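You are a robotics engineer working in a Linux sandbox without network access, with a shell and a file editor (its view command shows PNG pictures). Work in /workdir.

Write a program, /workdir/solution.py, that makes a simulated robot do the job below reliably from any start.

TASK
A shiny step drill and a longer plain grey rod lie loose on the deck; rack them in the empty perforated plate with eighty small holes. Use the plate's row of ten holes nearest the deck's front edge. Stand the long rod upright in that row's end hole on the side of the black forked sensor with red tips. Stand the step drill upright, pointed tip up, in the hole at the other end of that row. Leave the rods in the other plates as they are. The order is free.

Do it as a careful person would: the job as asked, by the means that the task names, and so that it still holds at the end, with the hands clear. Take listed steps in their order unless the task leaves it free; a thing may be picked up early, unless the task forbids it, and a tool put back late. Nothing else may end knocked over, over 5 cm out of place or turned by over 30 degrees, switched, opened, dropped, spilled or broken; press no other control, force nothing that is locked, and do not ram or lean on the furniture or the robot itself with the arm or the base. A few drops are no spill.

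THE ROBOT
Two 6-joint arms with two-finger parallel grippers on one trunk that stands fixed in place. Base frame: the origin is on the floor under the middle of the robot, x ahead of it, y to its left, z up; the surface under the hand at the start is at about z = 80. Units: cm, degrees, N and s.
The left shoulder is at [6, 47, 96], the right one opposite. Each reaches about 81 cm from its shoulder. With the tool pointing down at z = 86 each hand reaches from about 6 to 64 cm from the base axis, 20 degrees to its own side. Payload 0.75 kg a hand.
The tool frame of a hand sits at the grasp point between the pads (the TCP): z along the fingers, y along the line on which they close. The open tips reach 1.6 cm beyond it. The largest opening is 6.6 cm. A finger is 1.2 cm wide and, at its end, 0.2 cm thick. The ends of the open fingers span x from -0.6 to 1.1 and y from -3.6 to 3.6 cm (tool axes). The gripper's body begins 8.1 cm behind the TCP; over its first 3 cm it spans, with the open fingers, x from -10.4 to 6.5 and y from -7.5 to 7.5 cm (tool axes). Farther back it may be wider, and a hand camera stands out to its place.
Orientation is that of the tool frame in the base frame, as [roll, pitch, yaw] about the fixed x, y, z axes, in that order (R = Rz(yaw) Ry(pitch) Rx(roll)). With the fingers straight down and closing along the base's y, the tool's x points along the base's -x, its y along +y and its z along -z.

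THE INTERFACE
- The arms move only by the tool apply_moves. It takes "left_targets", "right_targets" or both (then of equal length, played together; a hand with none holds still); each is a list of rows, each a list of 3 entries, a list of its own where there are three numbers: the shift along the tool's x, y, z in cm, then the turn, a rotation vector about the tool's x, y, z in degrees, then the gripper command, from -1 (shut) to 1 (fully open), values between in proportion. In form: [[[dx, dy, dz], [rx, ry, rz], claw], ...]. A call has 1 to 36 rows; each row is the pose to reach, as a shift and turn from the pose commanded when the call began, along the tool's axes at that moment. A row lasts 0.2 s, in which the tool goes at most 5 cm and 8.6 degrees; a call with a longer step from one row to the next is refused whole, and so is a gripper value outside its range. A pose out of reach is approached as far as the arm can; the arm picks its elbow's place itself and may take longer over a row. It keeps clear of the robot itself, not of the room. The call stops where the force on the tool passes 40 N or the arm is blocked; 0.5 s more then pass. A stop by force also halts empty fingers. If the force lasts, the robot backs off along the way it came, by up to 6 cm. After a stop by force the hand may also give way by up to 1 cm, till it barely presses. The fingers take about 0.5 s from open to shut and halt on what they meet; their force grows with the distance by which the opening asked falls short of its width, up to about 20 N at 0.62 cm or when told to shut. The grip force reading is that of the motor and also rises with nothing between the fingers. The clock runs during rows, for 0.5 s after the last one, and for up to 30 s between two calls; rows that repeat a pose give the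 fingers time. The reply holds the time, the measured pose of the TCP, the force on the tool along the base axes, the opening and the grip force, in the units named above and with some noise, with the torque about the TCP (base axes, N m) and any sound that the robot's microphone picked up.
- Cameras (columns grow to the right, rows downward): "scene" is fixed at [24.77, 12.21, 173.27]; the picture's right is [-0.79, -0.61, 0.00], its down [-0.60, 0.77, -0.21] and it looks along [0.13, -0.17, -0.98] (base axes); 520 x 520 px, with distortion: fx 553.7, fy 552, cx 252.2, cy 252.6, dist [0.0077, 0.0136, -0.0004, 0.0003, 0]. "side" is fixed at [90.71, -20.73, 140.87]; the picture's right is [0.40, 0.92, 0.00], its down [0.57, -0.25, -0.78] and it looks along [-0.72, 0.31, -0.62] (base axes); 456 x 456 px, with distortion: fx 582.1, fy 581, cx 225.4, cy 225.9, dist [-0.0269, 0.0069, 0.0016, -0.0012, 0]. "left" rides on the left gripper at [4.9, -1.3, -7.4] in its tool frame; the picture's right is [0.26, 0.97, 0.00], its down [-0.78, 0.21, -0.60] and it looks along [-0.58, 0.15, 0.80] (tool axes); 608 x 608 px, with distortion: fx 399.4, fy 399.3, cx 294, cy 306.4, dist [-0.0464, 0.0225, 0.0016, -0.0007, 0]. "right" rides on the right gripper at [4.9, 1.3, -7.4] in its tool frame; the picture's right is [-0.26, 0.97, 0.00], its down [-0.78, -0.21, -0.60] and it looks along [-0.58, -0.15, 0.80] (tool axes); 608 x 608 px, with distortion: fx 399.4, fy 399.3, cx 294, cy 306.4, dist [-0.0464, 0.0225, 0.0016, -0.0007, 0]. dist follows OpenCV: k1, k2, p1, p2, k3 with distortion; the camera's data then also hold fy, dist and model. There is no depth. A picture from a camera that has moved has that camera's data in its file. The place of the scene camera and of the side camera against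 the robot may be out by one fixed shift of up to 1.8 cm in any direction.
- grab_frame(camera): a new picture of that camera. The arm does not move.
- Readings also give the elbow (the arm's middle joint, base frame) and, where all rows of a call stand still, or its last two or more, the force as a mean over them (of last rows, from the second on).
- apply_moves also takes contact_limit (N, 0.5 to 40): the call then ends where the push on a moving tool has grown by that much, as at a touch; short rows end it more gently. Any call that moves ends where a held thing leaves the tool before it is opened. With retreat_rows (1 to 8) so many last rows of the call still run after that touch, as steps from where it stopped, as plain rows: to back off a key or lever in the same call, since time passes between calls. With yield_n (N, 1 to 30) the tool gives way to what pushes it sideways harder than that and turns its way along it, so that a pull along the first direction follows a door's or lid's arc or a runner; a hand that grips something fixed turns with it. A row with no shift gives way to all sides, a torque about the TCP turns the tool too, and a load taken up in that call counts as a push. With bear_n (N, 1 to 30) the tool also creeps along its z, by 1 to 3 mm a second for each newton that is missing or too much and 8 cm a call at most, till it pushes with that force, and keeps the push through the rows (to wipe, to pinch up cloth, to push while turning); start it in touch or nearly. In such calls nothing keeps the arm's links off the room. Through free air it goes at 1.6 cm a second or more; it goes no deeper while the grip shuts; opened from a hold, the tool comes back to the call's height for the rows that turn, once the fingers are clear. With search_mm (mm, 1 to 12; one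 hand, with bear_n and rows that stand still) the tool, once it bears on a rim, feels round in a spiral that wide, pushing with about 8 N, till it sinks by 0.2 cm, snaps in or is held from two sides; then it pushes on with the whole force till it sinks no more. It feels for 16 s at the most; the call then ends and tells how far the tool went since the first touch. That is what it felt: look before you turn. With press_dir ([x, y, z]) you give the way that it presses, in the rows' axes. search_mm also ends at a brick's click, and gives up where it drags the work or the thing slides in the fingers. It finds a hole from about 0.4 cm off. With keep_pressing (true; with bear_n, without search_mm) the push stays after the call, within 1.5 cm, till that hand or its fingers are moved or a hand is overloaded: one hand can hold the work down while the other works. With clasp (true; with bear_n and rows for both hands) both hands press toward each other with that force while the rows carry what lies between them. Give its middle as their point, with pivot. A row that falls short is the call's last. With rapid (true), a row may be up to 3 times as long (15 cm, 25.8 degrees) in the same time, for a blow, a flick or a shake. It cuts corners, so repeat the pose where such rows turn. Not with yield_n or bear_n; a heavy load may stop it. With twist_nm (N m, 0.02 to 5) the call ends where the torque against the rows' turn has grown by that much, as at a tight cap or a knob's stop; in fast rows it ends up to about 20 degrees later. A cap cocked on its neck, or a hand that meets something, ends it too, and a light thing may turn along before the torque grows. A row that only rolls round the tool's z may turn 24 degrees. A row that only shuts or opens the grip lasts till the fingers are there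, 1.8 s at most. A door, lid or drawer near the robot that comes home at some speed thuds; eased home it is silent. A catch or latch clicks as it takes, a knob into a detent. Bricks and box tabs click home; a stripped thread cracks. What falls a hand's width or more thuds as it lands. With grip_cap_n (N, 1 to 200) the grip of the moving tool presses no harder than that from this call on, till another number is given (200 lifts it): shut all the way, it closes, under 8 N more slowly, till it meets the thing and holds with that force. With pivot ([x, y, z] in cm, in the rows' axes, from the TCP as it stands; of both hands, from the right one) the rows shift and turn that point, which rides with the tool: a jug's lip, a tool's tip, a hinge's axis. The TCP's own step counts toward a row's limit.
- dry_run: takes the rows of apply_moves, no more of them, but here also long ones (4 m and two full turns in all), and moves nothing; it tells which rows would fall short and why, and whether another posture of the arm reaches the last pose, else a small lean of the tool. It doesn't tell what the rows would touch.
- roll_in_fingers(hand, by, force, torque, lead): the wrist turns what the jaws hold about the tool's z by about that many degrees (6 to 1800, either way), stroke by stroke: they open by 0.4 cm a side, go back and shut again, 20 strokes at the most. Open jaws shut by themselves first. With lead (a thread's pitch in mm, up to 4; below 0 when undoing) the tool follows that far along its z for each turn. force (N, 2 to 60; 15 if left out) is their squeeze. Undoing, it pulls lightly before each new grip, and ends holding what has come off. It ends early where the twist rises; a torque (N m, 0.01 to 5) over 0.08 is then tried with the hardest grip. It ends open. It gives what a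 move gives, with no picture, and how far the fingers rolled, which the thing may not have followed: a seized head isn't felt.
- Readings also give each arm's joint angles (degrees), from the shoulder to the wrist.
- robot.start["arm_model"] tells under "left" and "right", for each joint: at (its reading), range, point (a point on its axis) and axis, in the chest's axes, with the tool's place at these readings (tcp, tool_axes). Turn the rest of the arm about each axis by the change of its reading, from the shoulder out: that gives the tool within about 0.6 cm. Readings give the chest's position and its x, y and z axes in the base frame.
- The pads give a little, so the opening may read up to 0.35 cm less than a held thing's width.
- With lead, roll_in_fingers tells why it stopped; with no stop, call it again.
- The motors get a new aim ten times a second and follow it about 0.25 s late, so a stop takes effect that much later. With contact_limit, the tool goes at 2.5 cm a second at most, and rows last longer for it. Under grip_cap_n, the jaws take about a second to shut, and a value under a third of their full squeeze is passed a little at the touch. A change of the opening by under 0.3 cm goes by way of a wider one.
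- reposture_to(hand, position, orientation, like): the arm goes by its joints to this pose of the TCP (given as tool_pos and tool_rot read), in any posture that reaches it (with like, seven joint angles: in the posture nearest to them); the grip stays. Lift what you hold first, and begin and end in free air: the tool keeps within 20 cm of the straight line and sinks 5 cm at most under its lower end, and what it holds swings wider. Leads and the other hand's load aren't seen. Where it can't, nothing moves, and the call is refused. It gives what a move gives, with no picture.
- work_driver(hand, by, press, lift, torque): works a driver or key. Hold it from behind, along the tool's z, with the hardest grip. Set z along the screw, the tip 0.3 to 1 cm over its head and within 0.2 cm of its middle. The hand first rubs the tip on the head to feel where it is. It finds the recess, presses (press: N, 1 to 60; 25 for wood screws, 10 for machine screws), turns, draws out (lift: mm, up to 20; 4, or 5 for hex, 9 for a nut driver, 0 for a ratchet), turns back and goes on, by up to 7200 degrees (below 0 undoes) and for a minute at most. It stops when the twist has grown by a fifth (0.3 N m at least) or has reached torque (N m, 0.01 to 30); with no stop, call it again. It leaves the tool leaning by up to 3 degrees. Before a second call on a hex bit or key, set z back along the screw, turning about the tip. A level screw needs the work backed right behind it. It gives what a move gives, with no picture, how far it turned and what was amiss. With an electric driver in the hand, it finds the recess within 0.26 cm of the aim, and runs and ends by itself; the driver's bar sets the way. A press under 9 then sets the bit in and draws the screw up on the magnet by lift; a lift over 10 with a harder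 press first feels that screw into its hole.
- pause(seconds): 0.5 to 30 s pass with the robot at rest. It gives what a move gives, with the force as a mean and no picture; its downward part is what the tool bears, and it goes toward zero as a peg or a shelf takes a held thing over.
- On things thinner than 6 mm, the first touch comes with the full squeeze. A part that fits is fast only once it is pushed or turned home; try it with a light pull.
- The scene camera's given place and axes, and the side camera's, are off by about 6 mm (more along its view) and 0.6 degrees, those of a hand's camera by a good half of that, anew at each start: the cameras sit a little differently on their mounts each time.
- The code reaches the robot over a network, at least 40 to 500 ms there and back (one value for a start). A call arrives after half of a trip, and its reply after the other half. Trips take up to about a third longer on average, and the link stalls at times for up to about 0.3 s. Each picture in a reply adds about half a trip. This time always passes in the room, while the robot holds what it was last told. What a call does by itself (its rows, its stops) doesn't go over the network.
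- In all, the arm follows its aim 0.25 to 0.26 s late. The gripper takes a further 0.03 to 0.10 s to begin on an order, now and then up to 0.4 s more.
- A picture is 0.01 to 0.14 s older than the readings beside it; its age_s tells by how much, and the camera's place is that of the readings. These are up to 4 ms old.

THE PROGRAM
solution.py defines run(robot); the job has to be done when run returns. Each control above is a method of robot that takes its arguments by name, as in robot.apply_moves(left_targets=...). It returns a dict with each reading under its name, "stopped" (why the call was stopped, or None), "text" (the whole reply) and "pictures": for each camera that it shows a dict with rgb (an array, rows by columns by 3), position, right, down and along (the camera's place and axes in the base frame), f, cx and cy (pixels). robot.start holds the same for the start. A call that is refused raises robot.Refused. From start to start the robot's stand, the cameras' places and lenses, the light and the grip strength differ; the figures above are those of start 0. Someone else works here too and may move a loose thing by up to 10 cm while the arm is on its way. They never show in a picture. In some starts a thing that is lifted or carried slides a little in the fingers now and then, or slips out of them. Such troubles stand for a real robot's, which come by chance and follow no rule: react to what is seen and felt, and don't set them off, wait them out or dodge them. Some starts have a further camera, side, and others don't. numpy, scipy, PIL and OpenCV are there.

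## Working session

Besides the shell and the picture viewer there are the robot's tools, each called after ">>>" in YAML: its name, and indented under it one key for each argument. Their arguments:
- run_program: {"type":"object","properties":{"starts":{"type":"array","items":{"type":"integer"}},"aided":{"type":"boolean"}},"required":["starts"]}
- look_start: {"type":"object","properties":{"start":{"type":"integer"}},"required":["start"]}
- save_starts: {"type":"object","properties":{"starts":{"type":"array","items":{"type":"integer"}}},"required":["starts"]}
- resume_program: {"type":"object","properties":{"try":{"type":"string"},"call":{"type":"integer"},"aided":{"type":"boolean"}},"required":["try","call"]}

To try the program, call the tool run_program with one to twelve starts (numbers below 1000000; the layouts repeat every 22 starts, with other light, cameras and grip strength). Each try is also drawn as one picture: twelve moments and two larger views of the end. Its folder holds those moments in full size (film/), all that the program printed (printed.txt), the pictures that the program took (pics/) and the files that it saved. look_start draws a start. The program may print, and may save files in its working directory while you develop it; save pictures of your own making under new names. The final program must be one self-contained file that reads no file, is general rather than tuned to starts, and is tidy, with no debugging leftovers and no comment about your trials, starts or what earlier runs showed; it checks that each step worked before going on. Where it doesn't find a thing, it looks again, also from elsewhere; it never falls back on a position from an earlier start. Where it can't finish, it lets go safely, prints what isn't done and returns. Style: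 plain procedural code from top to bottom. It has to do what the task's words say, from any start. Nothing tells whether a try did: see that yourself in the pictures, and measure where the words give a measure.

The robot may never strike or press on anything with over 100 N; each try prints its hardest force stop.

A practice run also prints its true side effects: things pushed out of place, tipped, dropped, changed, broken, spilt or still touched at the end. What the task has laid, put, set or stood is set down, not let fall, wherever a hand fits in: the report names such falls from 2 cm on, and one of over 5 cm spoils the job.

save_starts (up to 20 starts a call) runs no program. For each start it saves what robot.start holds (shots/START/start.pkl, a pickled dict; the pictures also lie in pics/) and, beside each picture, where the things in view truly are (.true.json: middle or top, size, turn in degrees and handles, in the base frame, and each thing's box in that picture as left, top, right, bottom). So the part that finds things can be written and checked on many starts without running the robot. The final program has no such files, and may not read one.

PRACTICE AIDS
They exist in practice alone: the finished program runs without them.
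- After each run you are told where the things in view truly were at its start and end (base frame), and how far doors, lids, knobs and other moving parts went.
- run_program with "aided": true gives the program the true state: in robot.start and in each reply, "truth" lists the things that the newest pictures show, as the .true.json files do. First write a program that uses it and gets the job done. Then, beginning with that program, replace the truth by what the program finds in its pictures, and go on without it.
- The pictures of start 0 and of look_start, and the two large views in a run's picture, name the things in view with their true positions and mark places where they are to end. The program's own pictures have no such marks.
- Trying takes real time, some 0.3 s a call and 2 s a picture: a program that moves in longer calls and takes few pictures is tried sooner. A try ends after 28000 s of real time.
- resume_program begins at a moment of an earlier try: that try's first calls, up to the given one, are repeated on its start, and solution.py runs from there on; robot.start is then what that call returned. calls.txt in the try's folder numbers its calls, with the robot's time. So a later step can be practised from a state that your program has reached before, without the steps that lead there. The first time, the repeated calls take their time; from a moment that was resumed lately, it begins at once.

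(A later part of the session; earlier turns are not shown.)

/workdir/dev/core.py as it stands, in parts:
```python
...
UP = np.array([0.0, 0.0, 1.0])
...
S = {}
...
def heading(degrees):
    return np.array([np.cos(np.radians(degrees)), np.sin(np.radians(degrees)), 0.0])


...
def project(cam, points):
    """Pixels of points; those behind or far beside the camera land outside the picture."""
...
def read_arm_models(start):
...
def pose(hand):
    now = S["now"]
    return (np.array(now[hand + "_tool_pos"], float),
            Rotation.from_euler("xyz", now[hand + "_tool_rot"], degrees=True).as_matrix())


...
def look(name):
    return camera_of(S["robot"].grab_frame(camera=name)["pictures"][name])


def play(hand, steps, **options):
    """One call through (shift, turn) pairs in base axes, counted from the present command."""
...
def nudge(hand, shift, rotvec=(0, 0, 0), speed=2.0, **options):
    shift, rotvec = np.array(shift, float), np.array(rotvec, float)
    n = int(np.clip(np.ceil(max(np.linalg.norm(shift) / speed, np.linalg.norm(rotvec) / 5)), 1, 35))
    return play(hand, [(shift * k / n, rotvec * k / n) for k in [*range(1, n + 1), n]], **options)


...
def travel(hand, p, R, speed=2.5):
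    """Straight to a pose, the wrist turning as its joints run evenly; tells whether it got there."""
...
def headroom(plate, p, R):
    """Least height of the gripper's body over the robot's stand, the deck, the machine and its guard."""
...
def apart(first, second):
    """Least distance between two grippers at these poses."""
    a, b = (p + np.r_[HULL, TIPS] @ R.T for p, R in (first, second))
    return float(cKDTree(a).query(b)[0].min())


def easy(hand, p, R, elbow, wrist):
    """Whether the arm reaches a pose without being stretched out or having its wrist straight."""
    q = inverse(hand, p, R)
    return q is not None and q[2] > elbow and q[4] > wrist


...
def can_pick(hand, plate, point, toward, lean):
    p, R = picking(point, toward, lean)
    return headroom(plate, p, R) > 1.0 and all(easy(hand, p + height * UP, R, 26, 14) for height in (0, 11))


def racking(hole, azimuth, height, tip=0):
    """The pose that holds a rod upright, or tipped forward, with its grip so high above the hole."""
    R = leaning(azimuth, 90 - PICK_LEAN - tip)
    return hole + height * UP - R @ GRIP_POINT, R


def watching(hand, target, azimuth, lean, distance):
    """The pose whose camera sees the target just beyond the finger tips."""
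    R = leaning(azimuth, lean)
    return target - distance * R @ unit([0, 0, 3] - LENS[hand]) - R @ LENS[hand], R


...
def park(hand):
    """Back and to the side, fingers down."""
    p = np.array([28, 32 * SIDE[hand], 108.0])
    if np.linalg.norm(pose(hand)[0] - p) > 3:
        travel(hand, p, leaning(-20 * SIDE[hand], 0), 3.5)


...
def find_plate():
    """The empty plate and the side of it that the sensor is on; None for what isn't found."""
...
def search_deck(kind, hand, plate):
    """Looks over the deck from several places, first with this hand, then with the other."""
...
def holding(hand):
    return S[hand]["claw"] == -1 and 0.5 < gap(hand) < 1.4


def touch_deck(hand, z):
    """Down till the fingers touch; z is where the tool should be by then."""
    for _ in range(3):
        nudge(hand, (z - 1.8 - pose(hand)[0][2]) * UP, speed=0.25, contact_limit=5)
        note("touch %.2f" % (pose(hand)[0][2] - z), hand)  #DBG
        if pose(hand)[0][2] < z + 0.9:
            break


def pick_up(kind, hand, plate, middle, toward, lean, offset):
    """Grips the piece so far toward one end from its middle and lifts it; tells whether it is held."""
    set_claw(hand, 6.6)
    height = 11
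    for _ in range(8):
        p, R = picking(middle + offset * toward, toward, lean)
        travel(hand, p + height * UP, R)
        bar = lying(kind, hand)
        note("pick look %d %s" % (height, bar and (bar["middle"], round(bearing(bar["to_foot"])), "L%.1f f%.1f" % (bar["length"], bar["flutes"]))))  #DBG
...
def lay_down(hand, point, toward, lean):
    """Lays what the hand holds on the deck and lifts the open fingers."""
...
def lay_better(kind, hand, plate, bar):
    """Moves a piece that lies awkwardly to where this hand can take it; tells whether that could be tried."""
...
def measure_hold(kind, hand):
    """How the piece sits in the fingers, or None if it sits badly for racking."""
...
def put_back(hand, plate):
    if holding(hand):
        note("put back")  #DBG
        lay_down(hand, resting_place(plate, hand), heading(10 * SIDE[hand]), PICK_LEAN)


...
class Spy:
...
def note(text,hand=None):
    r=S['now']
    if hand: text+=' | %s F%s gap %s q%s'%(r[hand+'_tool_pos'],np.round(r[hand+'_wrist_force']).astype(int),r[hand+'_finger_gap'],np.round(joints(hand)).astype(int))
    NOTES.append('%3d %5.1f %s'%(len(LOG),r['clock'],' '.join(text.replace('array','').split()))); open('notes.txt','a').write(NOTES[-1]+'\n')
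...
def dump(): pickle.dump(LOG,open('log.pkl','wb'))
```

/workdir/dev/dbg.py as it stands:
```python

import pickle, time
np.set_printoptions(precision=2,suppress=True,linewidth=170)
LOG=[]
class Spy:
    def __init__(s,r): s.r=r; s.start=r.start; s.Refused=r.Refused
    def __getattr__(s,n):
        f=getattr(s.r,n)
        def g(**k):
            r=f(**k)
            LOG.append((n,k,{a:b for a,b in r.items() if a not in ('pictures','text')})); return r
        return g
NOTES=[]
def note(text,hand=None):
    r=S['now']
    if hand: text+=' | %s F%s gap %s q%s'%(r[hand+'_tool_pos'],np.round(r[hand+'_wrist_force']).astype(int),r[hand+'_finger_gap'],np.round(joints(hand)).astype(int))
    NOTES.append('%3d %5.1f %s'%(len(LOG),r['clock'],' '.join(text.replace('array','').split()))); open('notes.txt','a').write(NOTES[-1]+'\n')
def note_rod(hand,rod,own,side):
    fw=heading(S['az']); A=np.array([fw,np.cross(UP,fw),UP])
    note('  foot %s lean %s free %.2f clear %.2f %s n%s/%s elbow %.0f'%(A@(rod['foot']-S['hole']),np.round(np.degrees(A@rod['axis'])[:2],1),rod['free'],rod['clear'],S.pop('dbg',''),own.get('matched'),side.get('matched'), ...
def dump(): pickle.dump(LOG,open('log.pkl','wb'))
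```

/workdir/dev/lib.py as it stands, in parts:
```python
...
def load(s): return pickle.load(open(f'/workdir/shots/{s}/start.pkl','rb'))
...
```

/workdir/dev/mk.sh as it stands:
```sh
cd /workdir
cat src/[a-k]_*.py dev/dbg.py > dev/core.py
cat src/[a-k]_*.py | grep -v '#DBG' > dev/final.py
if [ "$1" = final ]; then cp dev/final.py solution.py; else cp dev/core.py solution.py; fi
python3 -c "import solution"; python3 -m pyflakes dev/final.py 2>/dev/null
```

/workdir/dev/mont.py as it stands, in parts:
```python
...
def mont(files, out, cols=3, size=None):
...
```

View /tmp/m.png

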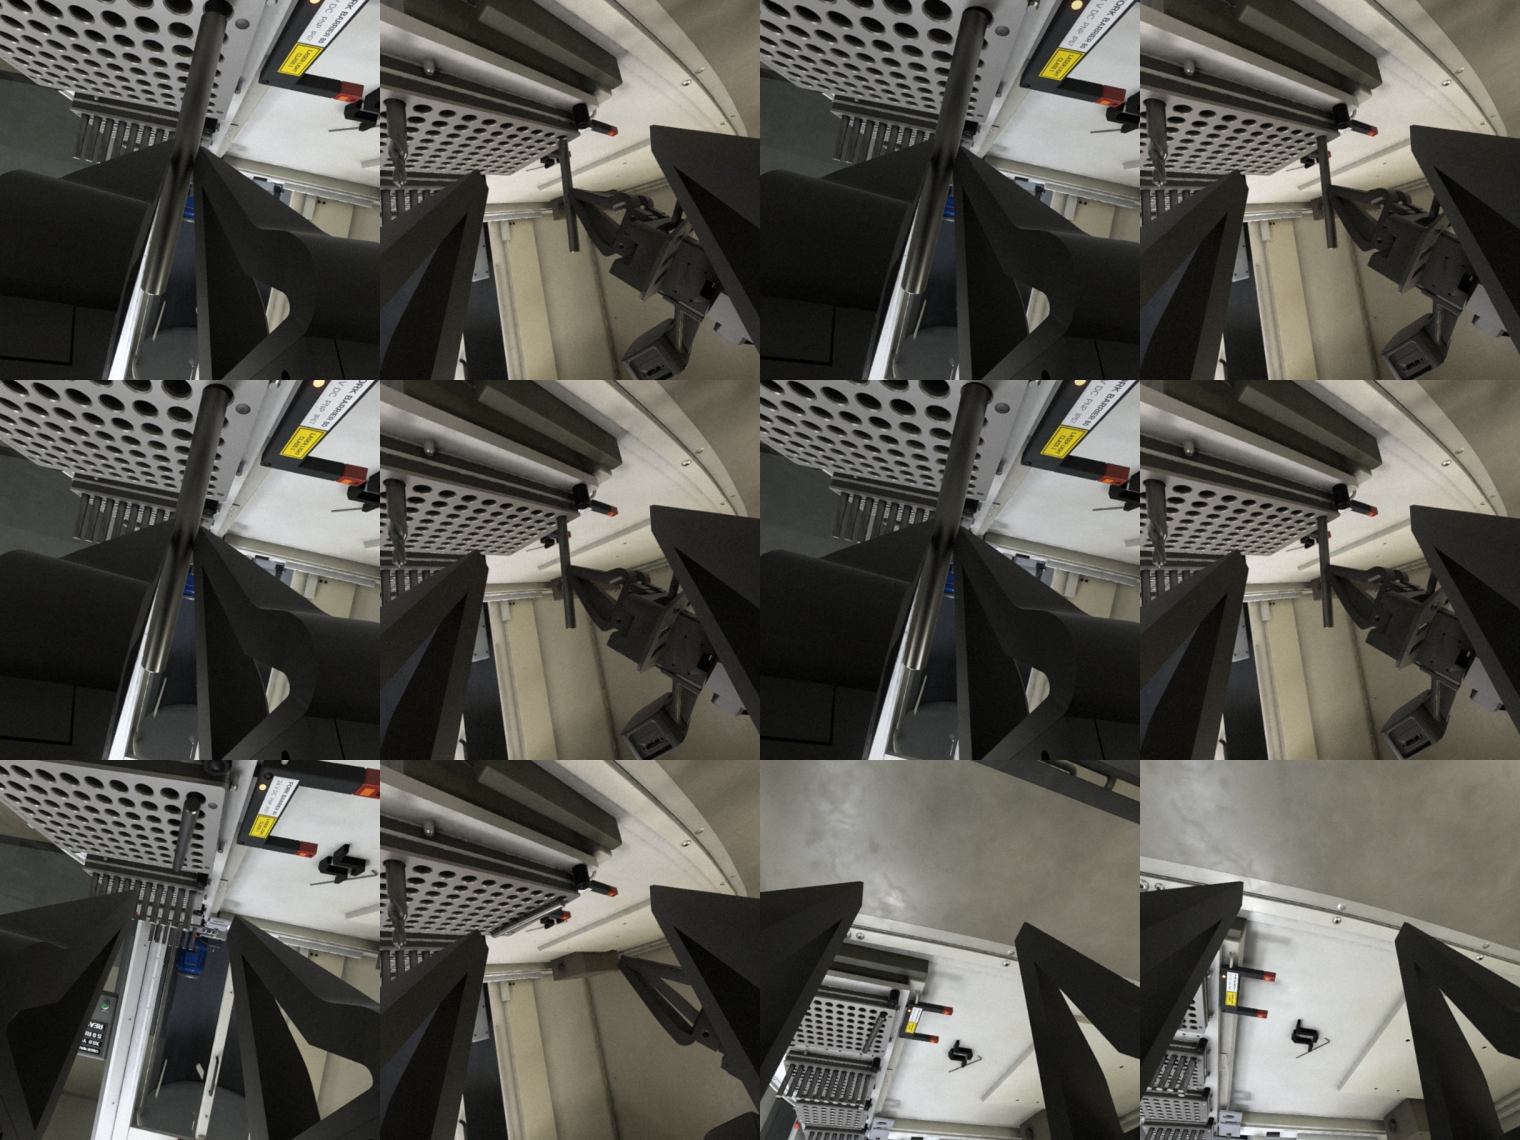

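```bash
cd /workdir && cat > dev/calls.py <<'EOF'
import sys,pickle,numpy as np
np.set_printoptions(precision=2,suppress=True,linewidth=200)
from scipy.spatial.transform import Rotation as Rot
log=pickle.load(open('/workdir/runs/%s/log.pkl'%sys.argv[1],'rb')); a,b=int(sys.argv[2]),int(sys.argv[3]); prev=None
for i,(n,k,r) in enumerate(log,1):
    if n=='grab_frame': continue
    if a<=i<=b:
        h='left' if 'left_targets' in k else 'right'; T=k[h+'_targets']; R=Rot.from_euler('xyz',prev[h+'_tool_rot'],degrees=True).as_matrix()
        print(i,h[0],len(T),'cmd',R@T[-1][0],'moved',np.array(r[h+'_tool_pos'])-prev[h+'_tool_pos'],'z %.2f'%r[h+'_tool_pos'][2],'F',np.round(r[h+'_wrist_force']),'gap',r[h+'_finger_gap'],r[h+'_grip_force'],'t %.1f'%r['clock'],(r['stopped'] or '')[:70],r.get('sound',''))
    prev=r
print(list(r.keys())) if len(sys.argv)>4 else 0
EOF
python3 dev/calls.py 013_start1 160 178 1; python3 dev/calls.py 013_start1 89 93;  python3 dev/calls.py 013_start1 109 115; python3 dev/calls.py 013_start1 126 130; python3 dev/calls.py 013_start0 87 93
```

```text
161 l 12 cmd [ 0.4  -0.23 -2.41] moved [ 0.5  -0.13 -2.81] z 96.04 F [-10.  13.  -1.] gap 0.97 32.4 t 267.5  
164 l 12 cmd [-0.13 -0.1   0.41] moved [-0.14 -0.18  0.05] z 96.09 F [ 4. -8.  3.] gap 0.97 31.9 t 271.5  
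167 l 4 cmd [-0.  -0.  -0.8] moved [ 0.11  0.01 -0.44] z 95.65 F [  7. -12.   5.] gap 0.97 32.0 t 273.9  
170 l 5 cmd [ 0.03  0.04 -0.4 ] moved [ 0.09  0.   -0.03] z 95.62 F [  8. -12.   6.] gap 0.97 32.1 t 276.5  
173 l 5 cmd [ 0.02  0.02 -0.4 ] moved [ 0.2   0.08 -0.17] z 95.45 F [ 15. -19.   8.] gap 0.97 32.4 t 279.0  
176 l 8 cmd [-0.    0.    3.25] moved [-0.2   0.2  -0.08] z 95.37 F [-3.  2.  1.] gap 0.0 24.5 t 281.4 stopped in row 4 (left hand): the held thing left the tool; the comman 
177 l 4 cmd [0. 0. 0.] moved [0.09 0.01 0.12] z 95.49 F [ 5. -7.  3.] gap 4.0 0.0 t 283.2  
178 l 11 cmd [-5.89  1.16  4.5 ] moved [-5.73  0.97  2.74] z 98.23 F [ 16. -22.  -1.] gap 4.0 0.2 t 286.1  
['stopped', 'clock', 'left_tool_pos', 'left_tool_rot', 'left_wrist_force', 'left_moment', 'left_finger_gap', 'left_grip_force', 'left_joint angles', 'left_elbow', 'right_tool_pos', 'right_tool_rot', 'right_wrist_force', 'right_moment', 'right_finger_gap', 'right_grip_force', 'right_joint angles', 'right_elbow', "right joints allow a turn about the tool's z of", 'chest position', 'chest axes']
89 l 4 cmd [ 0.11  0.13 -4.75] moved [ 0.13 -0.04 -4.66] z 83.56 F [-1.  0.  5.] gap 3.6 0.1 t 131.3  
90 l 17 cmd [ 0.    0.   -3.89] moved [ 0.01  0.1  -1.  ] z 82.56 F [-1.  4. -0.] gap 3.6 0.0 t 133.2 stopped in row 6 (left hand): the force on the tool changed by as much 
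91 l 13 cmd [-0.   -0.   -2.89] moved [-0.04  0.01 -0.02] z 82.54 F [ 1. -3.  1.] gap 3.6 0.0 t 134.3 stopped in row 2 (left hand): the force on the tool changed by as much 
92 l 13 cmd [-0.   -0.   -2.87] moved [0.03 0.13 0.01] z 82.55 F [-1.  6. -1.] gap 3.6 0.0 t 136.0 stopped in row 5 (left hand): the force on the tool changed by as much 
93 l 4 cmd [0. 0. 0.] moved [-0.02 -0.03 -0.05] z 82.50 F [  4. -11.  -0.] gap 0.0 25.0 t 137.7  
109 l 5 cmd [-0.12  0.36 -4.92] moved [-0.26  0.28 -4.79] z 83.67 F [-0. -4.  6.] gap 3.6 0.0 t 168.7  
110 l 17 cmd [ 0.    0.   -3.93] moved [ 0.02  0.03 -2.45] z 81.22 F [ 1. -1.  0.] gap 3.56 0.2 t 172.0 stopped in row 13 (left hand): the force on the tool changed by as muc 
111 l 4 cmd [0. 0. 0.] moved [-0.01  0.01  0.  ] z 81.22 F [ 1. -4. -1.] gap 0.99 32.2 t 173.7  
112 l 11 cmd [ 0. -0. 11.] moved [-0.19  0.35  9.09] z 90.31 F [  0.   2. -11.] gap 1.01 32.0 t 176.6  
114 l 18 cmd [7.3  0.45 6.2 ] moved [ 2.36 -0.27  2.74] z 93.05 F [-0.  2. -1.] gap 0.0 24.6 t 179.2 stopped in row 8 (left hand): the held thing left the tool; the comman 
115 l 18 cmd [-3.76 -0.59 10.46] moved [-3.83 -0.55 10.75] z 103.80 F [-11.  26. -11.] gap 0.0 25.0 t 183.5  
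126 l 5 cmd [ 0.22  0.4  -4.91] moved [ 0.33  0.28 -4.84] z 83.40 F [-0. -6.  5.] gap 3.58 0.1 t 201.3  
127 l 17 cmd [-0.   -0.   -3.87] moved [ 0.04  0.05 -2.21] z 81.19 F [-1.  3.  1.] gap 3.6 0.9 t 204.4 stopped in row 12 (left hand): the force on the tool changed by as muc 
128 l 4 cmd [0. 0. 0.] moved [0.01 0.02 0.  ] z 81.19 F [-1.  1. -1.] gap 0.99 32.3 t 206.1  
129 l 11 cmd [ 0.  0. 11.] moved [-0.09  0.27  9.32] z 90.51 F [ 1. -3.  3.] gap 0.0 24.6 t 209.1 stopped in row 11 (left hand): the held thing left the tool; the comma 
130 l 18 cmd [-3.18 -1.66 10.99] moved [-3.3  -1.61 10.99] z 101.50 F [-10.  25. -10.] gap 0.0 24.7 t 213.4  
87 l 2 cmd [-0.28  0.07 -0.68] moved [-0.26  0.05 -0.38] z 93.99 F [ 2. -6.  3.] gap 1.02 19.4 t 135.8  
88 l 8 cmd [-0.14  0.05 -8.59] moved [-0.02 -0.15 -8.2 ] z 85.79 F [-1.  0.  3.] gap 1.02 19.9 t 138.0  
89 l 26 cmd [ 0.    0.   -6.19] moved [-0.07  0.04 -0.4 ] z 85.39 F [ 1. -1. -3.] gap 1.02 19.6 t 139.3 stopped in row 3 (left hand): the force on the tool changed by as much 
90 l 25 cmd [ 0.    0.   -5.79] moved [ 0.   -0.01 -0.02] z 85.37 F [ 2. -2. -1.] gap 1.02 20.2 t 140.6 stopped in row 3 (left hand): the force on the tool changed by as much 
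91 l 25 cmd [ 0.    0.   -5.77] moved [-0.03  0.14 -0.07] z 85.30 F [ 0.  3. -2.] gap 1.02 20.3 t 141.8 stopped in row 3 (left hand): the force on the tool changed by as much 
92 l 4 cmd [0. 0. 0.] moved [0.   0.02 0.  ] z 85.30 F [ 2. -5. -0.] gap 3.02 0.0 t 143.4  
93 l 7 cmd [-0.  0. 12.] moved [-0.06  0.02 10.76] z 96.06 F [ 1.  1. -8.] gap 3.02 0.1 t 145.5  
```

```bash
cd /workdir && python3 - <<'EOF'
import cv2,sys,numpy as np
sys.path.insert(0,'dev'); from mont import mont
P='runs/013_start1/pics/'
L=[cv2.imread(P+n+'.png')[190:410,250:450] for n in ('184_right','197_right','201_right','204_right','207_right')]
L+=[cv2.imread(P+n+'.png')[150:370,190:390] for n in ('175_left','196_left','200_left','203_left','206_left')]
mont(L,'/tmp/m.png',5,300)
EOF
```

```text
(no output)
```

View /tmp/m.png

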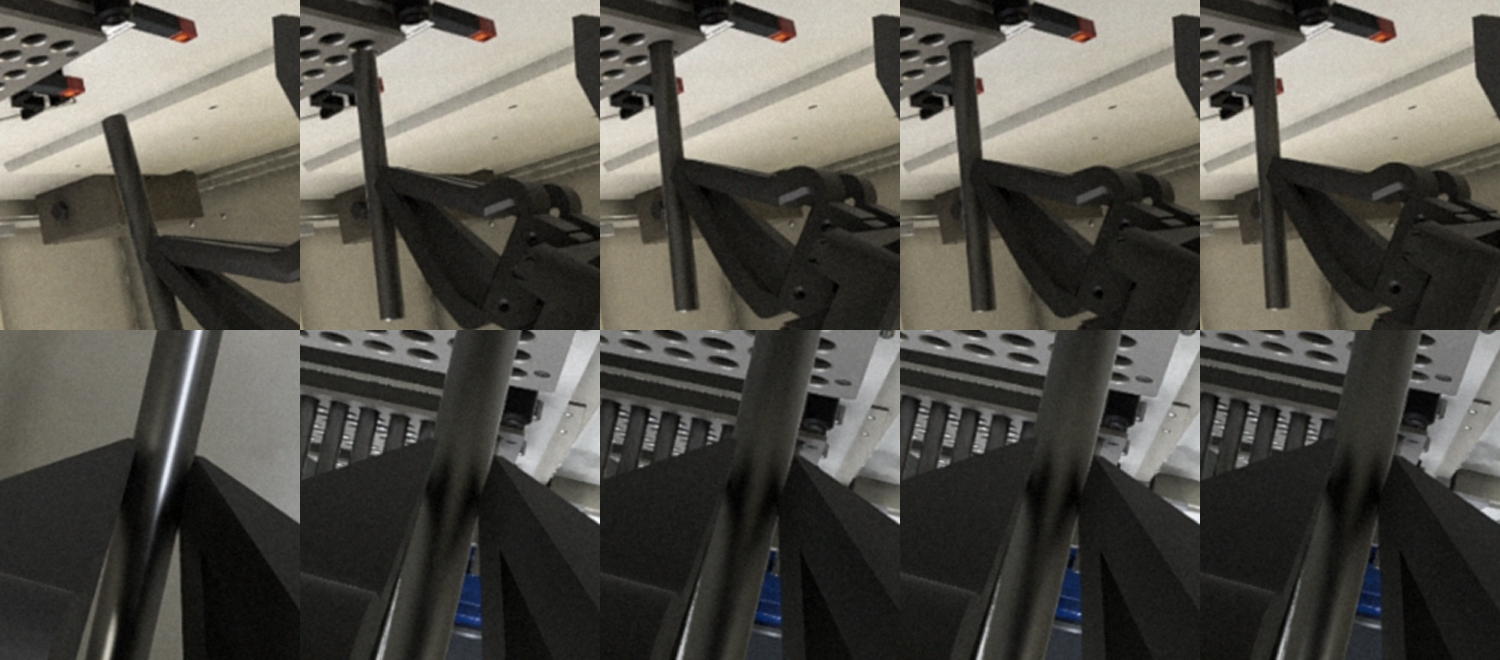

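```bash
cd /workdir && cat > dev/p4.py <<'EOF'

old_touch=touch_deck
def press_deck(hand,z):
    nudge(hand,(z-PRESS-pose(hand)[0][2])*UP,speed=0.4,contact_limit=22)
    note("touch %.2f %s"%(pose(hand)[0][2]-z,S["now"]["stopped"]),hand)
def run(robot):
    global touch_deck,PRESS
    robot=Spy(robot); S.update(robot=robot,now=robot.start); read_arm_models(robot.start)
    plate,side=find_plate(); hand='left'
    for k,(t,PRESS) in enumerate([(old_touch,0),(press_deck,1.7),(press_deck,2.7),(old_touch,0),(press_deck,1.7),(press_deck,2.7)]):
        bar=search_deck('rod',hand,plate)
        if not bar: break
        v=bar['to_foot']*np.sign(bar['to_foot'][0]); park('right'); touch_deck=t
        if pick_up('rod',hand,plate,bar['middle'],v,30,0.7):
            measure_hold('rod',hand)
            g=np.array([38,0,94.]); travel(hand,*racking(g,-30,0))
            if holding(hand):
                travel('right',*watching('right',g,55,50,15)); c=look('right'); cv2.imwrite('close%d.png'%k,c['rgb'][:,:,::-1]); note('close %d %s'%(k,project(c,g)),hand)
                park('right')
            touch_deck=press_deck; PRESS=1.2; put_back(hand,plate)
    dump()
EOF
cat dev/core.py dev/p4.py > solution.py
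```

```text
(no output)
```

>>> run_program:
  starts: [1]
  aided: true

```text
start 1: the program ran to its end; ended at 170 s after 102 calls; force stops 1, the hardest at 40 N; side effects: none; picture: runs/014_start1/film.png
truly, at the start (base frame, cm): long carbide rod middle [30.6, 0.0, 80.5], turned -90.0 degrees; plate D row 1 hole 1 top [56.2, -1.8, 86.5], turned -89.0 degrees; step drill middle [32.4, -18.0, 80.5], turned -90.0 degrees; plate D row 1 hole 10 top [56.4, -17.2, 86.5], turned -89.0 degrees; eighty-hole perforated plate middle [62.4, -9.4, 87.6], turned -89.0 degrees; jaws drawer middle [40.2, 13.5, 68.7], slid to 0.0 (shut 0.0, open 42.0); green start button middle [48.6, -48.5, 85.0], slid to -0.0 (shut 0.0, open 0.4)
truly, at the end (base frame, cm): long carbide rod middle [31.2, -10.5, 80.6], turned -72.0 degrees; plate D row 1 hole 1 top [56.2, -1.8, 86.5], turned -89.0 degrees; step drill middle [32.4, -18.0, 80.5], turned -90.0 degrees; plate D row 1 hole 10 top [56.4, -17.2, 86.5], turned -89.0 degrees; green start button middle [48.6, -48.5, 85.0], slid to -0.0 (shut 0.0, open 0.4); black stop button middle [48.6, -53.5, 85.0], slid to -0.0 (shut 0.0, open 0.4); blue count clear button middle [48.6, -58.5, 85.0], slid to -0.0 (shut 0.0, open 0.4)
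truly, parts that move: jaws drawer slides from 0 (shut) to 420 (open) mm: 0 at the start, 0 to 0 on the way, 0 at the end; green start button slides from 0 (shut) to 4 (open) mm: -0 at the start, -0 to -0 on the way, -0 at the end; black stop button slides from 0 (shut) to 4 (open) mm: -0 at the start, -0 to -0 on the way, -0 at the end; cell light switch turns from 0 (shut) to 90 (open) degrees: 90 at the start, 90 to 90 on the way, 90 at the end; collets drawer slides from 0 (shut) to 420 (open) mm: 0 at the start, 0 to 0 on the way, 0 at the end; blue count clear button slides from 0 (shut) to 4 (open) mm: -0 at the start, -0 to -0 on the way, -0 at the end
```

```bash
cd /workdir && grep -v "pick look" runs/014_start1/notes.txt | cut -c1-220; ls runs/014_start1
```

```text
 13  22.7 touch -0.28 | [30.22, 0.4, 81.19] F[0 0 1] gap 3.56 q[ 73 40 84 -38 53 -84]
 14  24.4 shut | [30.22, 0.4, 81.19] F[-2 1 -1] gap 1.01 q[ 73 40 84 -38 53 -84]
 15  27.4 lifted | [30.02, 0.8, 90.11] F[ -1 2 -11] gap 1.01 q[ 73 32 79 -32 65 -94]
 16  27.4 hold [ 4.66 -0.03 4.06] [-0.85 -0. -0.53] free 5.35 clear 1.00 end -0.02 1.15
 19  35.8 close 0 [729.78 330.28] | [37.37, 0.03, 95.35] F[ 8 -18 -7] gap 1.03 q[ 67 22 102 -86 32 107]
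 19  35.8 put back
 24  51.5 touch -0.06 None | [32.52, -2.25, 81.34] F[-3 2 14] gap 1.03 q[ 72 48 68 -35 63 -82]
 39  80.4 touch -0.28 None | [32.31, -2.33, 81.12] F[-4 -7 22] gap 3.78 q[ 72 48 69 -35 62 -84]
 40  81.3 STOP stopped in row 1 (left hand): the force on the tool passed its limit at 40 N (the readings are from after the stop); the commanded pose is now the mea | [32.32, -2.21, 81.12] F[-2 1 4] gap 1.13 q[ 72 48 69
 40  81.3 shut | [32.32, -2.21, 81.12] F[-2 1 4] gap 1.13 q[ 72 48 69 -36 62 -84]
 41  84.2 lifted | [32.33, -1.94, 90.32] F[ 0 3 -8] gap 0.0 q[ 72 41 64 -33 74 -92]
calls.txt
close0.png
film
film.png
log.pkl
notes.txt
pics
printed.txt
solution.py
```

```bash
cd /workdir && python3 dev/calls.py 014_start1 36 42; ls runs/014_start1/pics | grep png | tr '\n' ' '; python3 - <<'EOF'
import cv2,glob,os,sys
sys.path.insert(0,'dev'); from mont import mont
F=sorted(glob.glob('runs/014_start1/pics/*.png'),key=lambda f:int(os.path.basename(f).split('_')[0]))
mont(F[-8:],'/tmp/m.png',4,380)
EOF
```

```text
37 l 4 cmd [0. 0. 0.] moved [ 0.01  0.05 -0.12] z 87.59 F [-1.  0.  4.] gap 3.6 0.1 t 75.9  
38 l 4 cmd [ 0.34  0.35 -4.19] moved [ 0.3   0.24 -4.09] z 83.50 F [ 1. -5.  5.] gap 3.6 0.0 t 77.5  
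39 l 11 cmd [-0.   0.  -3.8] moved [ 0.02 -0.11 -2.38] z 81.12 F [-4. -7. 22.] gap 3.78 5.5 t 80.4  
40 l 4 cmd [0. 0. 0.] moved [0.01 0.12 0.  ] z 81.12 F [-2.  1.  4.] gap 1.13 0.1 t 81.3 stopped in row 1 (left hand): the force on the tool passed its limit a 
41 l 11 cmd [ 0. -0. 11.] moved [0.01 0.27 9.2 ] z 90.32 F [-0.  3. -8.] gap 0.0 25.0 t 84.2  
42 l 18 cmd [-3.55  1.19 11.12] moved [-3.78  1.1  11.52] z 101.84 F [-2.  7. -9.] gap 0.0 25.6 t 88.5  
000_left.png 000_right.png 000_scene.png 000_side.png 003_left.png 008_left.png 012_left.png 019_left.png 023_right.png 040_left.png 044_left.png 046_left.png 060_left.png 062_left.png 063_left.png 066_left.png 069_right.png 072_left.png 073_left.png 077_left.png 080_left.png 081_left.png 084_left.png 087_right.png 090_left.png 091_left.png 094_left.png 098_left.png 099_left.png 101_left.png 105_right.png 107_left.png 108_left.png 112_left.png 115_left.png 116_left.png 118_left.png 122_right.png 124_left.png 125_left.png 
```

View /tmp/m.png

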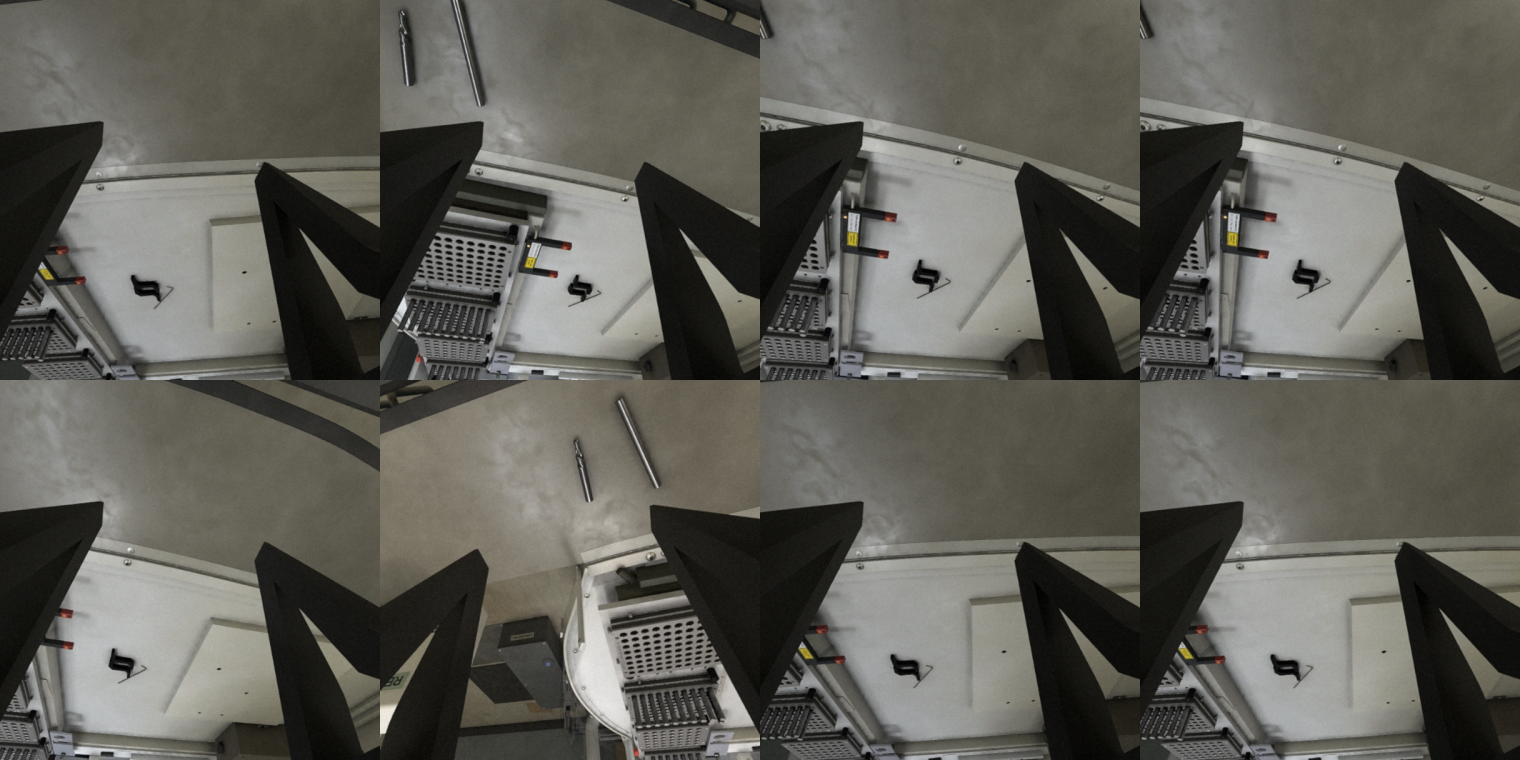

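```bash
cd /workdir && python3 - <<'EOF'
def sub(f,a,b):
    s=open(f).read(); assert a in s,(f,a); open(f,'w').write(s.replace(a,b))
s=open('src/i_pick.py').read()
a=s.index('def touch_deck'); b=s.index('def pick_up')
s=s[:a]+'''def touch_deck(hand, z):
    """Down till the fingers touch, at about z; the push that ends it lies above the joints' friction."""
    for limit in (11, 15):
        nudge(hand, (z - 2.4 - pose(hand)[0][2]) * UP, speed=0.25, contact_limit=limit)
        note("touch %.2f" % (pose(hand)[0][2] - z), hand)  #DBG
        if pose(hand)[0][2] < z + 0.9:
            break


'''+s[b:]
open('src/i_pick.py','w').write(s)
EOF
sh dev/mk.sh
cat > dev/p4.py <<'EOF'

def run(robot):
    global set_claw
    robot=Spy(robot); S.update(robot=robot,now=robot.start); read_arm_models(robot.start)
    plate,side=find_plate(); hand='left'; plain=set_claw
    def twice(h,o):
        if o==0:
            plain(h,1.7); nudge(h,-1.5*UP,speed=0.15,contact_limit=11); note('again',h)
        plain(h,o)
    g=np.array([36,3,94.]); W=None
    for az,lean,d in product((55,45,35),(55,45,35),(14,17)):
        w=watching('right',g,az,lean,d)
        if W is None and easy('right',*w,30,20) and headroom(plate,*w)>2 and apart(w,racking(g,-40,0))>2.5: W=w; note('w %s %s %s'%(az,lean,d))
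    for k in range(6):
        bar=search_deck('rod',hand,plate)
        if not bar: break
        v=bar['to_foot']*np.sign(bar['to_foot'][0]); park('right'); set_claw=twice if k%2 else plain
        if pick_up('rod',hand,plate,bar['middle'],v,30,0.7):
            measure_hold('rod',hand)
            travel(hand,*racking(g,-40,0))
            if holding(hand):
                travel('right',*W); c=look('right'); cv2.imwrite('close%d.png'%k,c['rgb'][:,:,::-1]); note('close %d %s'%(k,project(c,g)),hand)
                park('right')
            put_back(hand,plate)
    dump()
EOF
cat dev/core.py dev/p4.py > solution.py
```

```text
(no output)
```

>>> run_program:
  starts: [1]
  aided: true

```text
start 1: the program crashed; ended at 109 s after 53 calls; force stops 0; side effects: long blank is still touched; picture: runs/015_start1/film.png
truly, at the start (base frame, cm): long carbide rod middle [30.6, 0.0, 80.5], turned -90.0 degrees; plate D row 1 hole 1 top [56.2, -1.8, 86.5], turned -89.0 degrees; step drill middle [32.4, -18.0, 80.5], turned -90.0 degrees; plate D row 1 hole 10 top [56.4, -17.2, 86.5], turned -89.0 degrees; eighty-hole perforated plate middle [62.4, -9.4, 87.6], turned -89.0 degrees; jaws drawer middle [40.2, 13.5, 68.7], slid to 0.0 (shut 0.0, open 42.0); green start button middle [48.6, -48.5, 85.0], slid to -0.0 (shut 0.0, open 0.4)
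truly, at the end (base frame, cm): long carbide rod middle [35.9, 1.6, 95.2], turned 8.0 degrees; plate D row 1 hole 1 top [56.2, -1.8, 86.5], turned -89.0 degrees; step drill middle [32.4, -18.0, 80.5], turned -90.0 degrees; plate D row 1 hole 10 top [56.4, -17.2, 86.5], turned -89.0 degrees; jaws drawer middle [40.2, 13.5, 68.7], slid to 0.0 (shut 0.0, open 42.0); eighty-hole perforated plate middle [62.4, -9.4, 87.6], turned -89.0 degrees; green start button middle [48.6, -48.5, 85.0], slid to -0.0 (shut 0.0, open 0.4); black stop button middle [48.6, -53.5, 85.0], slid to -0.0 (shut 0.0, open 0.4); blue count clear button middle [48.6, -58.5, 85.0], slid to -0.0 (shut 0.0, open 0.4); thin carbide rod middle [78.8, -2.2, 90.7], turned -90.0 degrees; thin carbide rod middle [78.8, -3.9, 90.7], turned -53.0 degrees; thin carbide rod middle [78.8, -5.6, 90.7], turned -16.0 degrees
truly, parts that move: jaws drawer slides from 0 (shut) to 420 (open) mm: 0 at the start, 0 to 0 on the way, 0 at the end; green start button slides from 0 (shut) to 4 (open) mm: -0 at the start, -0 to -0 on the way, -0 at the end; black stop button slides from 0 (shut) to 4 (open) mm: -0 at the start, -0 to -0 on the way, -0 at the end; cell light switch turns from 0 (shut) to 90 (open) degrees: 90 at the start, 90 to 90 on the way, 90 at the end; collets drawer slides from 0 (shut) to 420 (open) mm: 0 at the start, 0 to 0 on the way, 0 at the end; blue count clear button slides from 0 (shut) to 4 (open) mm: -0 at the start, -0 to -0 on the way, -0 at the end
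Traceback (most recent call last):
  File "solution.py", line 1073, in run
    travel('right',*W); c=look('right'); cv2.imwrite('close%d.png'%k,c['rgb'][:,:,::-1]); note('close %d %s'%(k,project(c,g)),hand)
    ~~~~~~^^^^^^^^^^^^
TypeError: Value after * must be an iterable, not NoneType
```

```bash
cd /workdir && grep -v "pick look" runs/015_start1/notes.txt | cut -c1-130; python3 - <<'EOF'
import cv2,glob,os,sys,numpy as np
sys.path.insert(0,'dev'); from mont import mont
F=sorted(glob.glob('runs/015_start1/close*.png'))
mont([(255*(cv2.imread(f)[100:400,150:450]/255.)**0.55).astype(np.uint8) for f in F],'/tmp/m.png',3,450)
EOF
```

```text
 13  23.1 touch -0.28 | [30.19, 0.39, 81.19] F[-2 -3 13] gap 3.51 q[ 73 40 84 -38 52 -84]
 14  24.8 shut | [30.11, 0.26, 81.18] F[-4 3 14] gap 0.0 q[ 73 40 84 -38 52 -84]
 16  29.4 lifted | [30.06, 1.05, 89.02] F[-2 0 -9] gap 3.6 q[ 73 33 80 -32 64 -94]
 30  57.5 touch -0.27 | [32.71, 4.94, 81.27] F[-1 2 1] gap 3.55 q[ 68 33 97 -41 43 -88]
 32  62.0 again | [32.82, 4.62, 81.26] F[ 0 -3 1] gap 1.8 q[ 68 34 97 -42 42 -86]
 33  63.8 shut | [32.83, 4.63, 81.26] F[-1 1 0] gap 1.03 q[ 68 34 97 -42 42 -86]
 34  66.5 STOP stopped in row 11 (left hand): the held thing left the tool; the commanded pose is now the measured one | [32.68, 4
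 34  66.5 lifted | [32.68, 4.78, 89.81] F[ 1 -4 6] gap 0.0 q[ 68 24 93 -34 53 -97]
 47  93.8 touch -0.28 | [32.71, 5.48, 81.26] F[ 1 -3 1] gap 3.51 q[ 68 33 98 -42 43 -86]
 48  95.5 shut | [32.71, 5.48, 81.27] F[ 1 -4 1] gap 1.03 q[ 68 33 98 -42 43 -86]
 49  98.4 lifted | [32.48, 5.87, 90.43] F[ -1 2 -11] gap 1.03 q[ 68 24 93 -33 56 -99]
 50  98.4 hold [ 4.74 -0.11 4.07] [-0.85 0. -0.53] free 5.43 clear 1.00 end -0.02 0.98Traceback (most recent call last):
  File "<stdin>", line 4, in <module>
  File "/workdir/dev/mont.py", line 5, in mont
    h=max(i.shape[0] for i in ims); w=max(i.shape[1] for i in ims)
ValueError: max() iterable argument is empty
```

View /tmp/m.png

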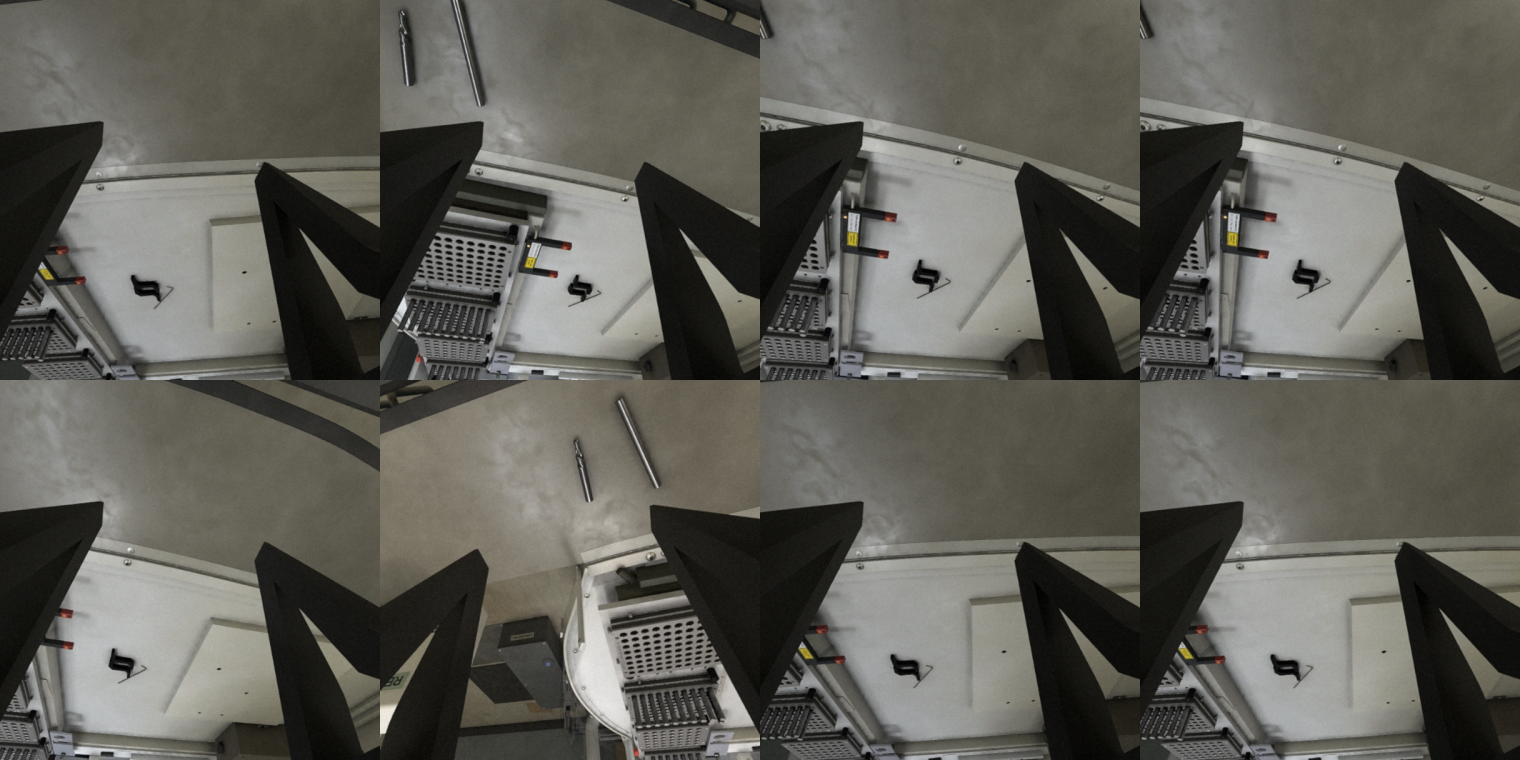

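```bash
cd /workdir && python3 - <<'EOF'
import pickle,glob,numpy as np,sys
for d in sorted(glob.glob('runs/013_*'))+['runs/012_start2']:
    log=pickle.load(open(d+'/log.pkl','rb')); o=''
    for h in ('right','left'):
        g=[(r[h+'_grip_force'],r[h+'_finger_gap']) for n,k,r in log if n!='grab_frame' and 0.5<r[h+'_finger_gap']<1.3]
        o+=' %s %s'%(h,np.median(g,0) if g else None)
    print(d,o)
sys.path.insert(0,'dev')
from lib import load
from core import *
read_arm_models(load(1)); plate={'corner':np.array([56.43,-17.2,89]),'axes':np.eye(3)}
for g in ([36,0,98.],[36,-5,100.],[40,-5,102.]):
  g=np.array(g)
  for ha in (-40,-55):
    if not easy('left',*racking(g,ha,0),30,15): continue
    for az,lean,d in product((ha+90,ha+80),(60,50,40),(15,17,19)):
        w=watching('right',g,az,lean,d)
        if easy('right',*w,30,15) and headroom(plate,*w)>2 and apart(w,racking(g,ha,0))>1.5: print(g,ha,az,lean,d,round(apart(w,racking(g,ha,0)),1))
EOF
```

```text
runs/013_start0  right [19.95  0.99] left [19.9   1.03]
runs/013_start1  right [32.    1.01] left [32.05  0.97]
runs/013_start3  right [22.    0.99] left [22.    1.03]
runs/013_start4  right [25.1   1.01] left [25.1   1.01]
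runs/013_start5  right [33.1   0.99] left [32.9   1.01]
runs/013_start6  right [33.05  1.  ] left [33.    1.02]
runs/012_start2  right [33.  1.] left [33.    1.04]
[36.  0. 98.] -40 50 50 19 2.6
[36.  0. 98.] -40 50 40 19 1.8
[36.  0. 98.] -40 40 60 19 2.2
[ 36.  -5. 100.] -40 50 50 19 2.6
[ 36.  -5. 100.] -40 50 40 19 1.8
[ 36.  -5. 100.] -40 40 60 19 2.2
[ 40.  -5. 102.] -40 50 50 19 2.6
[ 40.  -5. 102.] -40 50 40 19 1.8
[ 40.  -5. 102.] -40 40 60 19 2.2
```

```bash
cd /workdir && cat > dev/p4.py <<'EOF'

def run(robot):
    robot=Spy(robot); S.update(robot=robot,now=robot.start); read_arm_models(robot.start)
    plate,side=find_plate(); hand='left'; n=0
    g=np.array([36,-2,98.]); W=watching('right',g,50,50,19)
    for k in range(14):
        play(hand,[(np.zeros(3),np.zeros(3))],grip_cap_n=15)
        bar=search_deck('rod',hand,plate)
        if not bar: break
        v=bar['to_foot']*np.sign(bar['to_foot'][0]); park('right')
        if not can_pick(hand,plate,bar['middle'],v,30): lay_better('rod',hand,plate,bar); continue
        if pick_up('rod',hand,plate,bar['middle'],v,30,0.7):
            measure_hold('rod',hand); note('force %s'%S['now']['left_grip_force'])
            travel(hand,*racking(g,-40,0))
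            if holding(hand) and n<3:
                travel('right',*W); c=look('right'); cv2.imwrite('close%d.png'%n,c['rgb'][:,:,::-1]); note('close %d %s'%(k,project(c,g)),hand); n+=1
                park('right')
            if holding(hand): lay_down(hand,np.array([31,2,80.55]),heading(5),30)
    dump()
EOF
cat dev/core.py dev/p4.py > solution.py
```

```text
(no output)
```

>>> run_program:
  starts: [1]
  aided: true

```text
start 1: the program ran to its end; ended at 715 s after 317 calls; force stops 0; side effects: long blank was dropped, not set down; picture: runs/016_start1/film.png
truly, at the start (base frame, cm): long carbide rod middle [30.6, 0.0, 80.5], turned -90.0 degrees; plate D row 1 hole 1 top [56.2, -1.8, 86.5], turned -89.0 degrees; step drill middle [32.4, -18.0, 80.5], turned -90.0 degrees; plate D row 1 hole 10 top [56.4, -17.2, 86.5], turned -89.0 degrees; eighty-hole perforated plate middle [62.4, -9.4, 87.6], turned -89.0 degrees; jaws drawer middle [40.2, 13.5, 68.7], slid to 0.0 (shut 0.0, open 42.0); green start button middle [48.6, -48.5, 85.0], slid to -0.0 (shut 0.0, open 0.4)
truly, at the end (base frame, cm): long carbide rod middle [42.0, -1.4, 81.0], turned 71.0 degrees; plate D row 1 hole 1 top [56.2, -1.8, 86.5], turned -89.0 degrees; step drill middle [32.4, -18.0, 80.5], turned -90.0 degrees; plate D row 1 hole 10 top [56.4, -17.2, 86.5], turned -89.0 degrees; green start button middle [48.6, -48.5, 85.0], slid to -0.0 (shut 0.0, open 0.4); black stop button middle [48.6, -53.5, 85.0], slid to -0.0 (shut 0.0, open 0.4); blue count clear button middle [48.6, -58.5, 85.0], slid to -0.0 (shut 0.0, open 0.4); console emergency stop middle [46.9, -70.0, 93.5], slid to 0.0 (shut 0.0, open 0.8)
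truly, parts that move: jaws drawer slides from 0 (shut) to 420 (open) mm: 0 at the start, 0 to 0 on the way, 0 at the end; green start button slides from 0 (shut) to 4 (open) mm: -0 at the start, -0 to -0 on the way, -0 at the end; black stop button slides from 0 (shut) to 4 (open) mm: -0 at the start, -0 to -0 on the way, -0 at the end; cell light switch turns from 0 (shut) to 90 (open) degrees: 90 at the start, 90 to 90 on the way, 90 at the end; collets drawer slides from 0 (shut) to 420 (open) mm: 0 at the start, 0 to 0 on the way, 0 at the end; blue count clear button slides from 0 (shut) to 4 (open) mm: -0 at the start, -0 to -0 on the way, -0 at the end; console emergency stop slides from 0 (shut) to 8 (open) mm: 0 at the start, 0 to 0 on the way, 0 at the end
```

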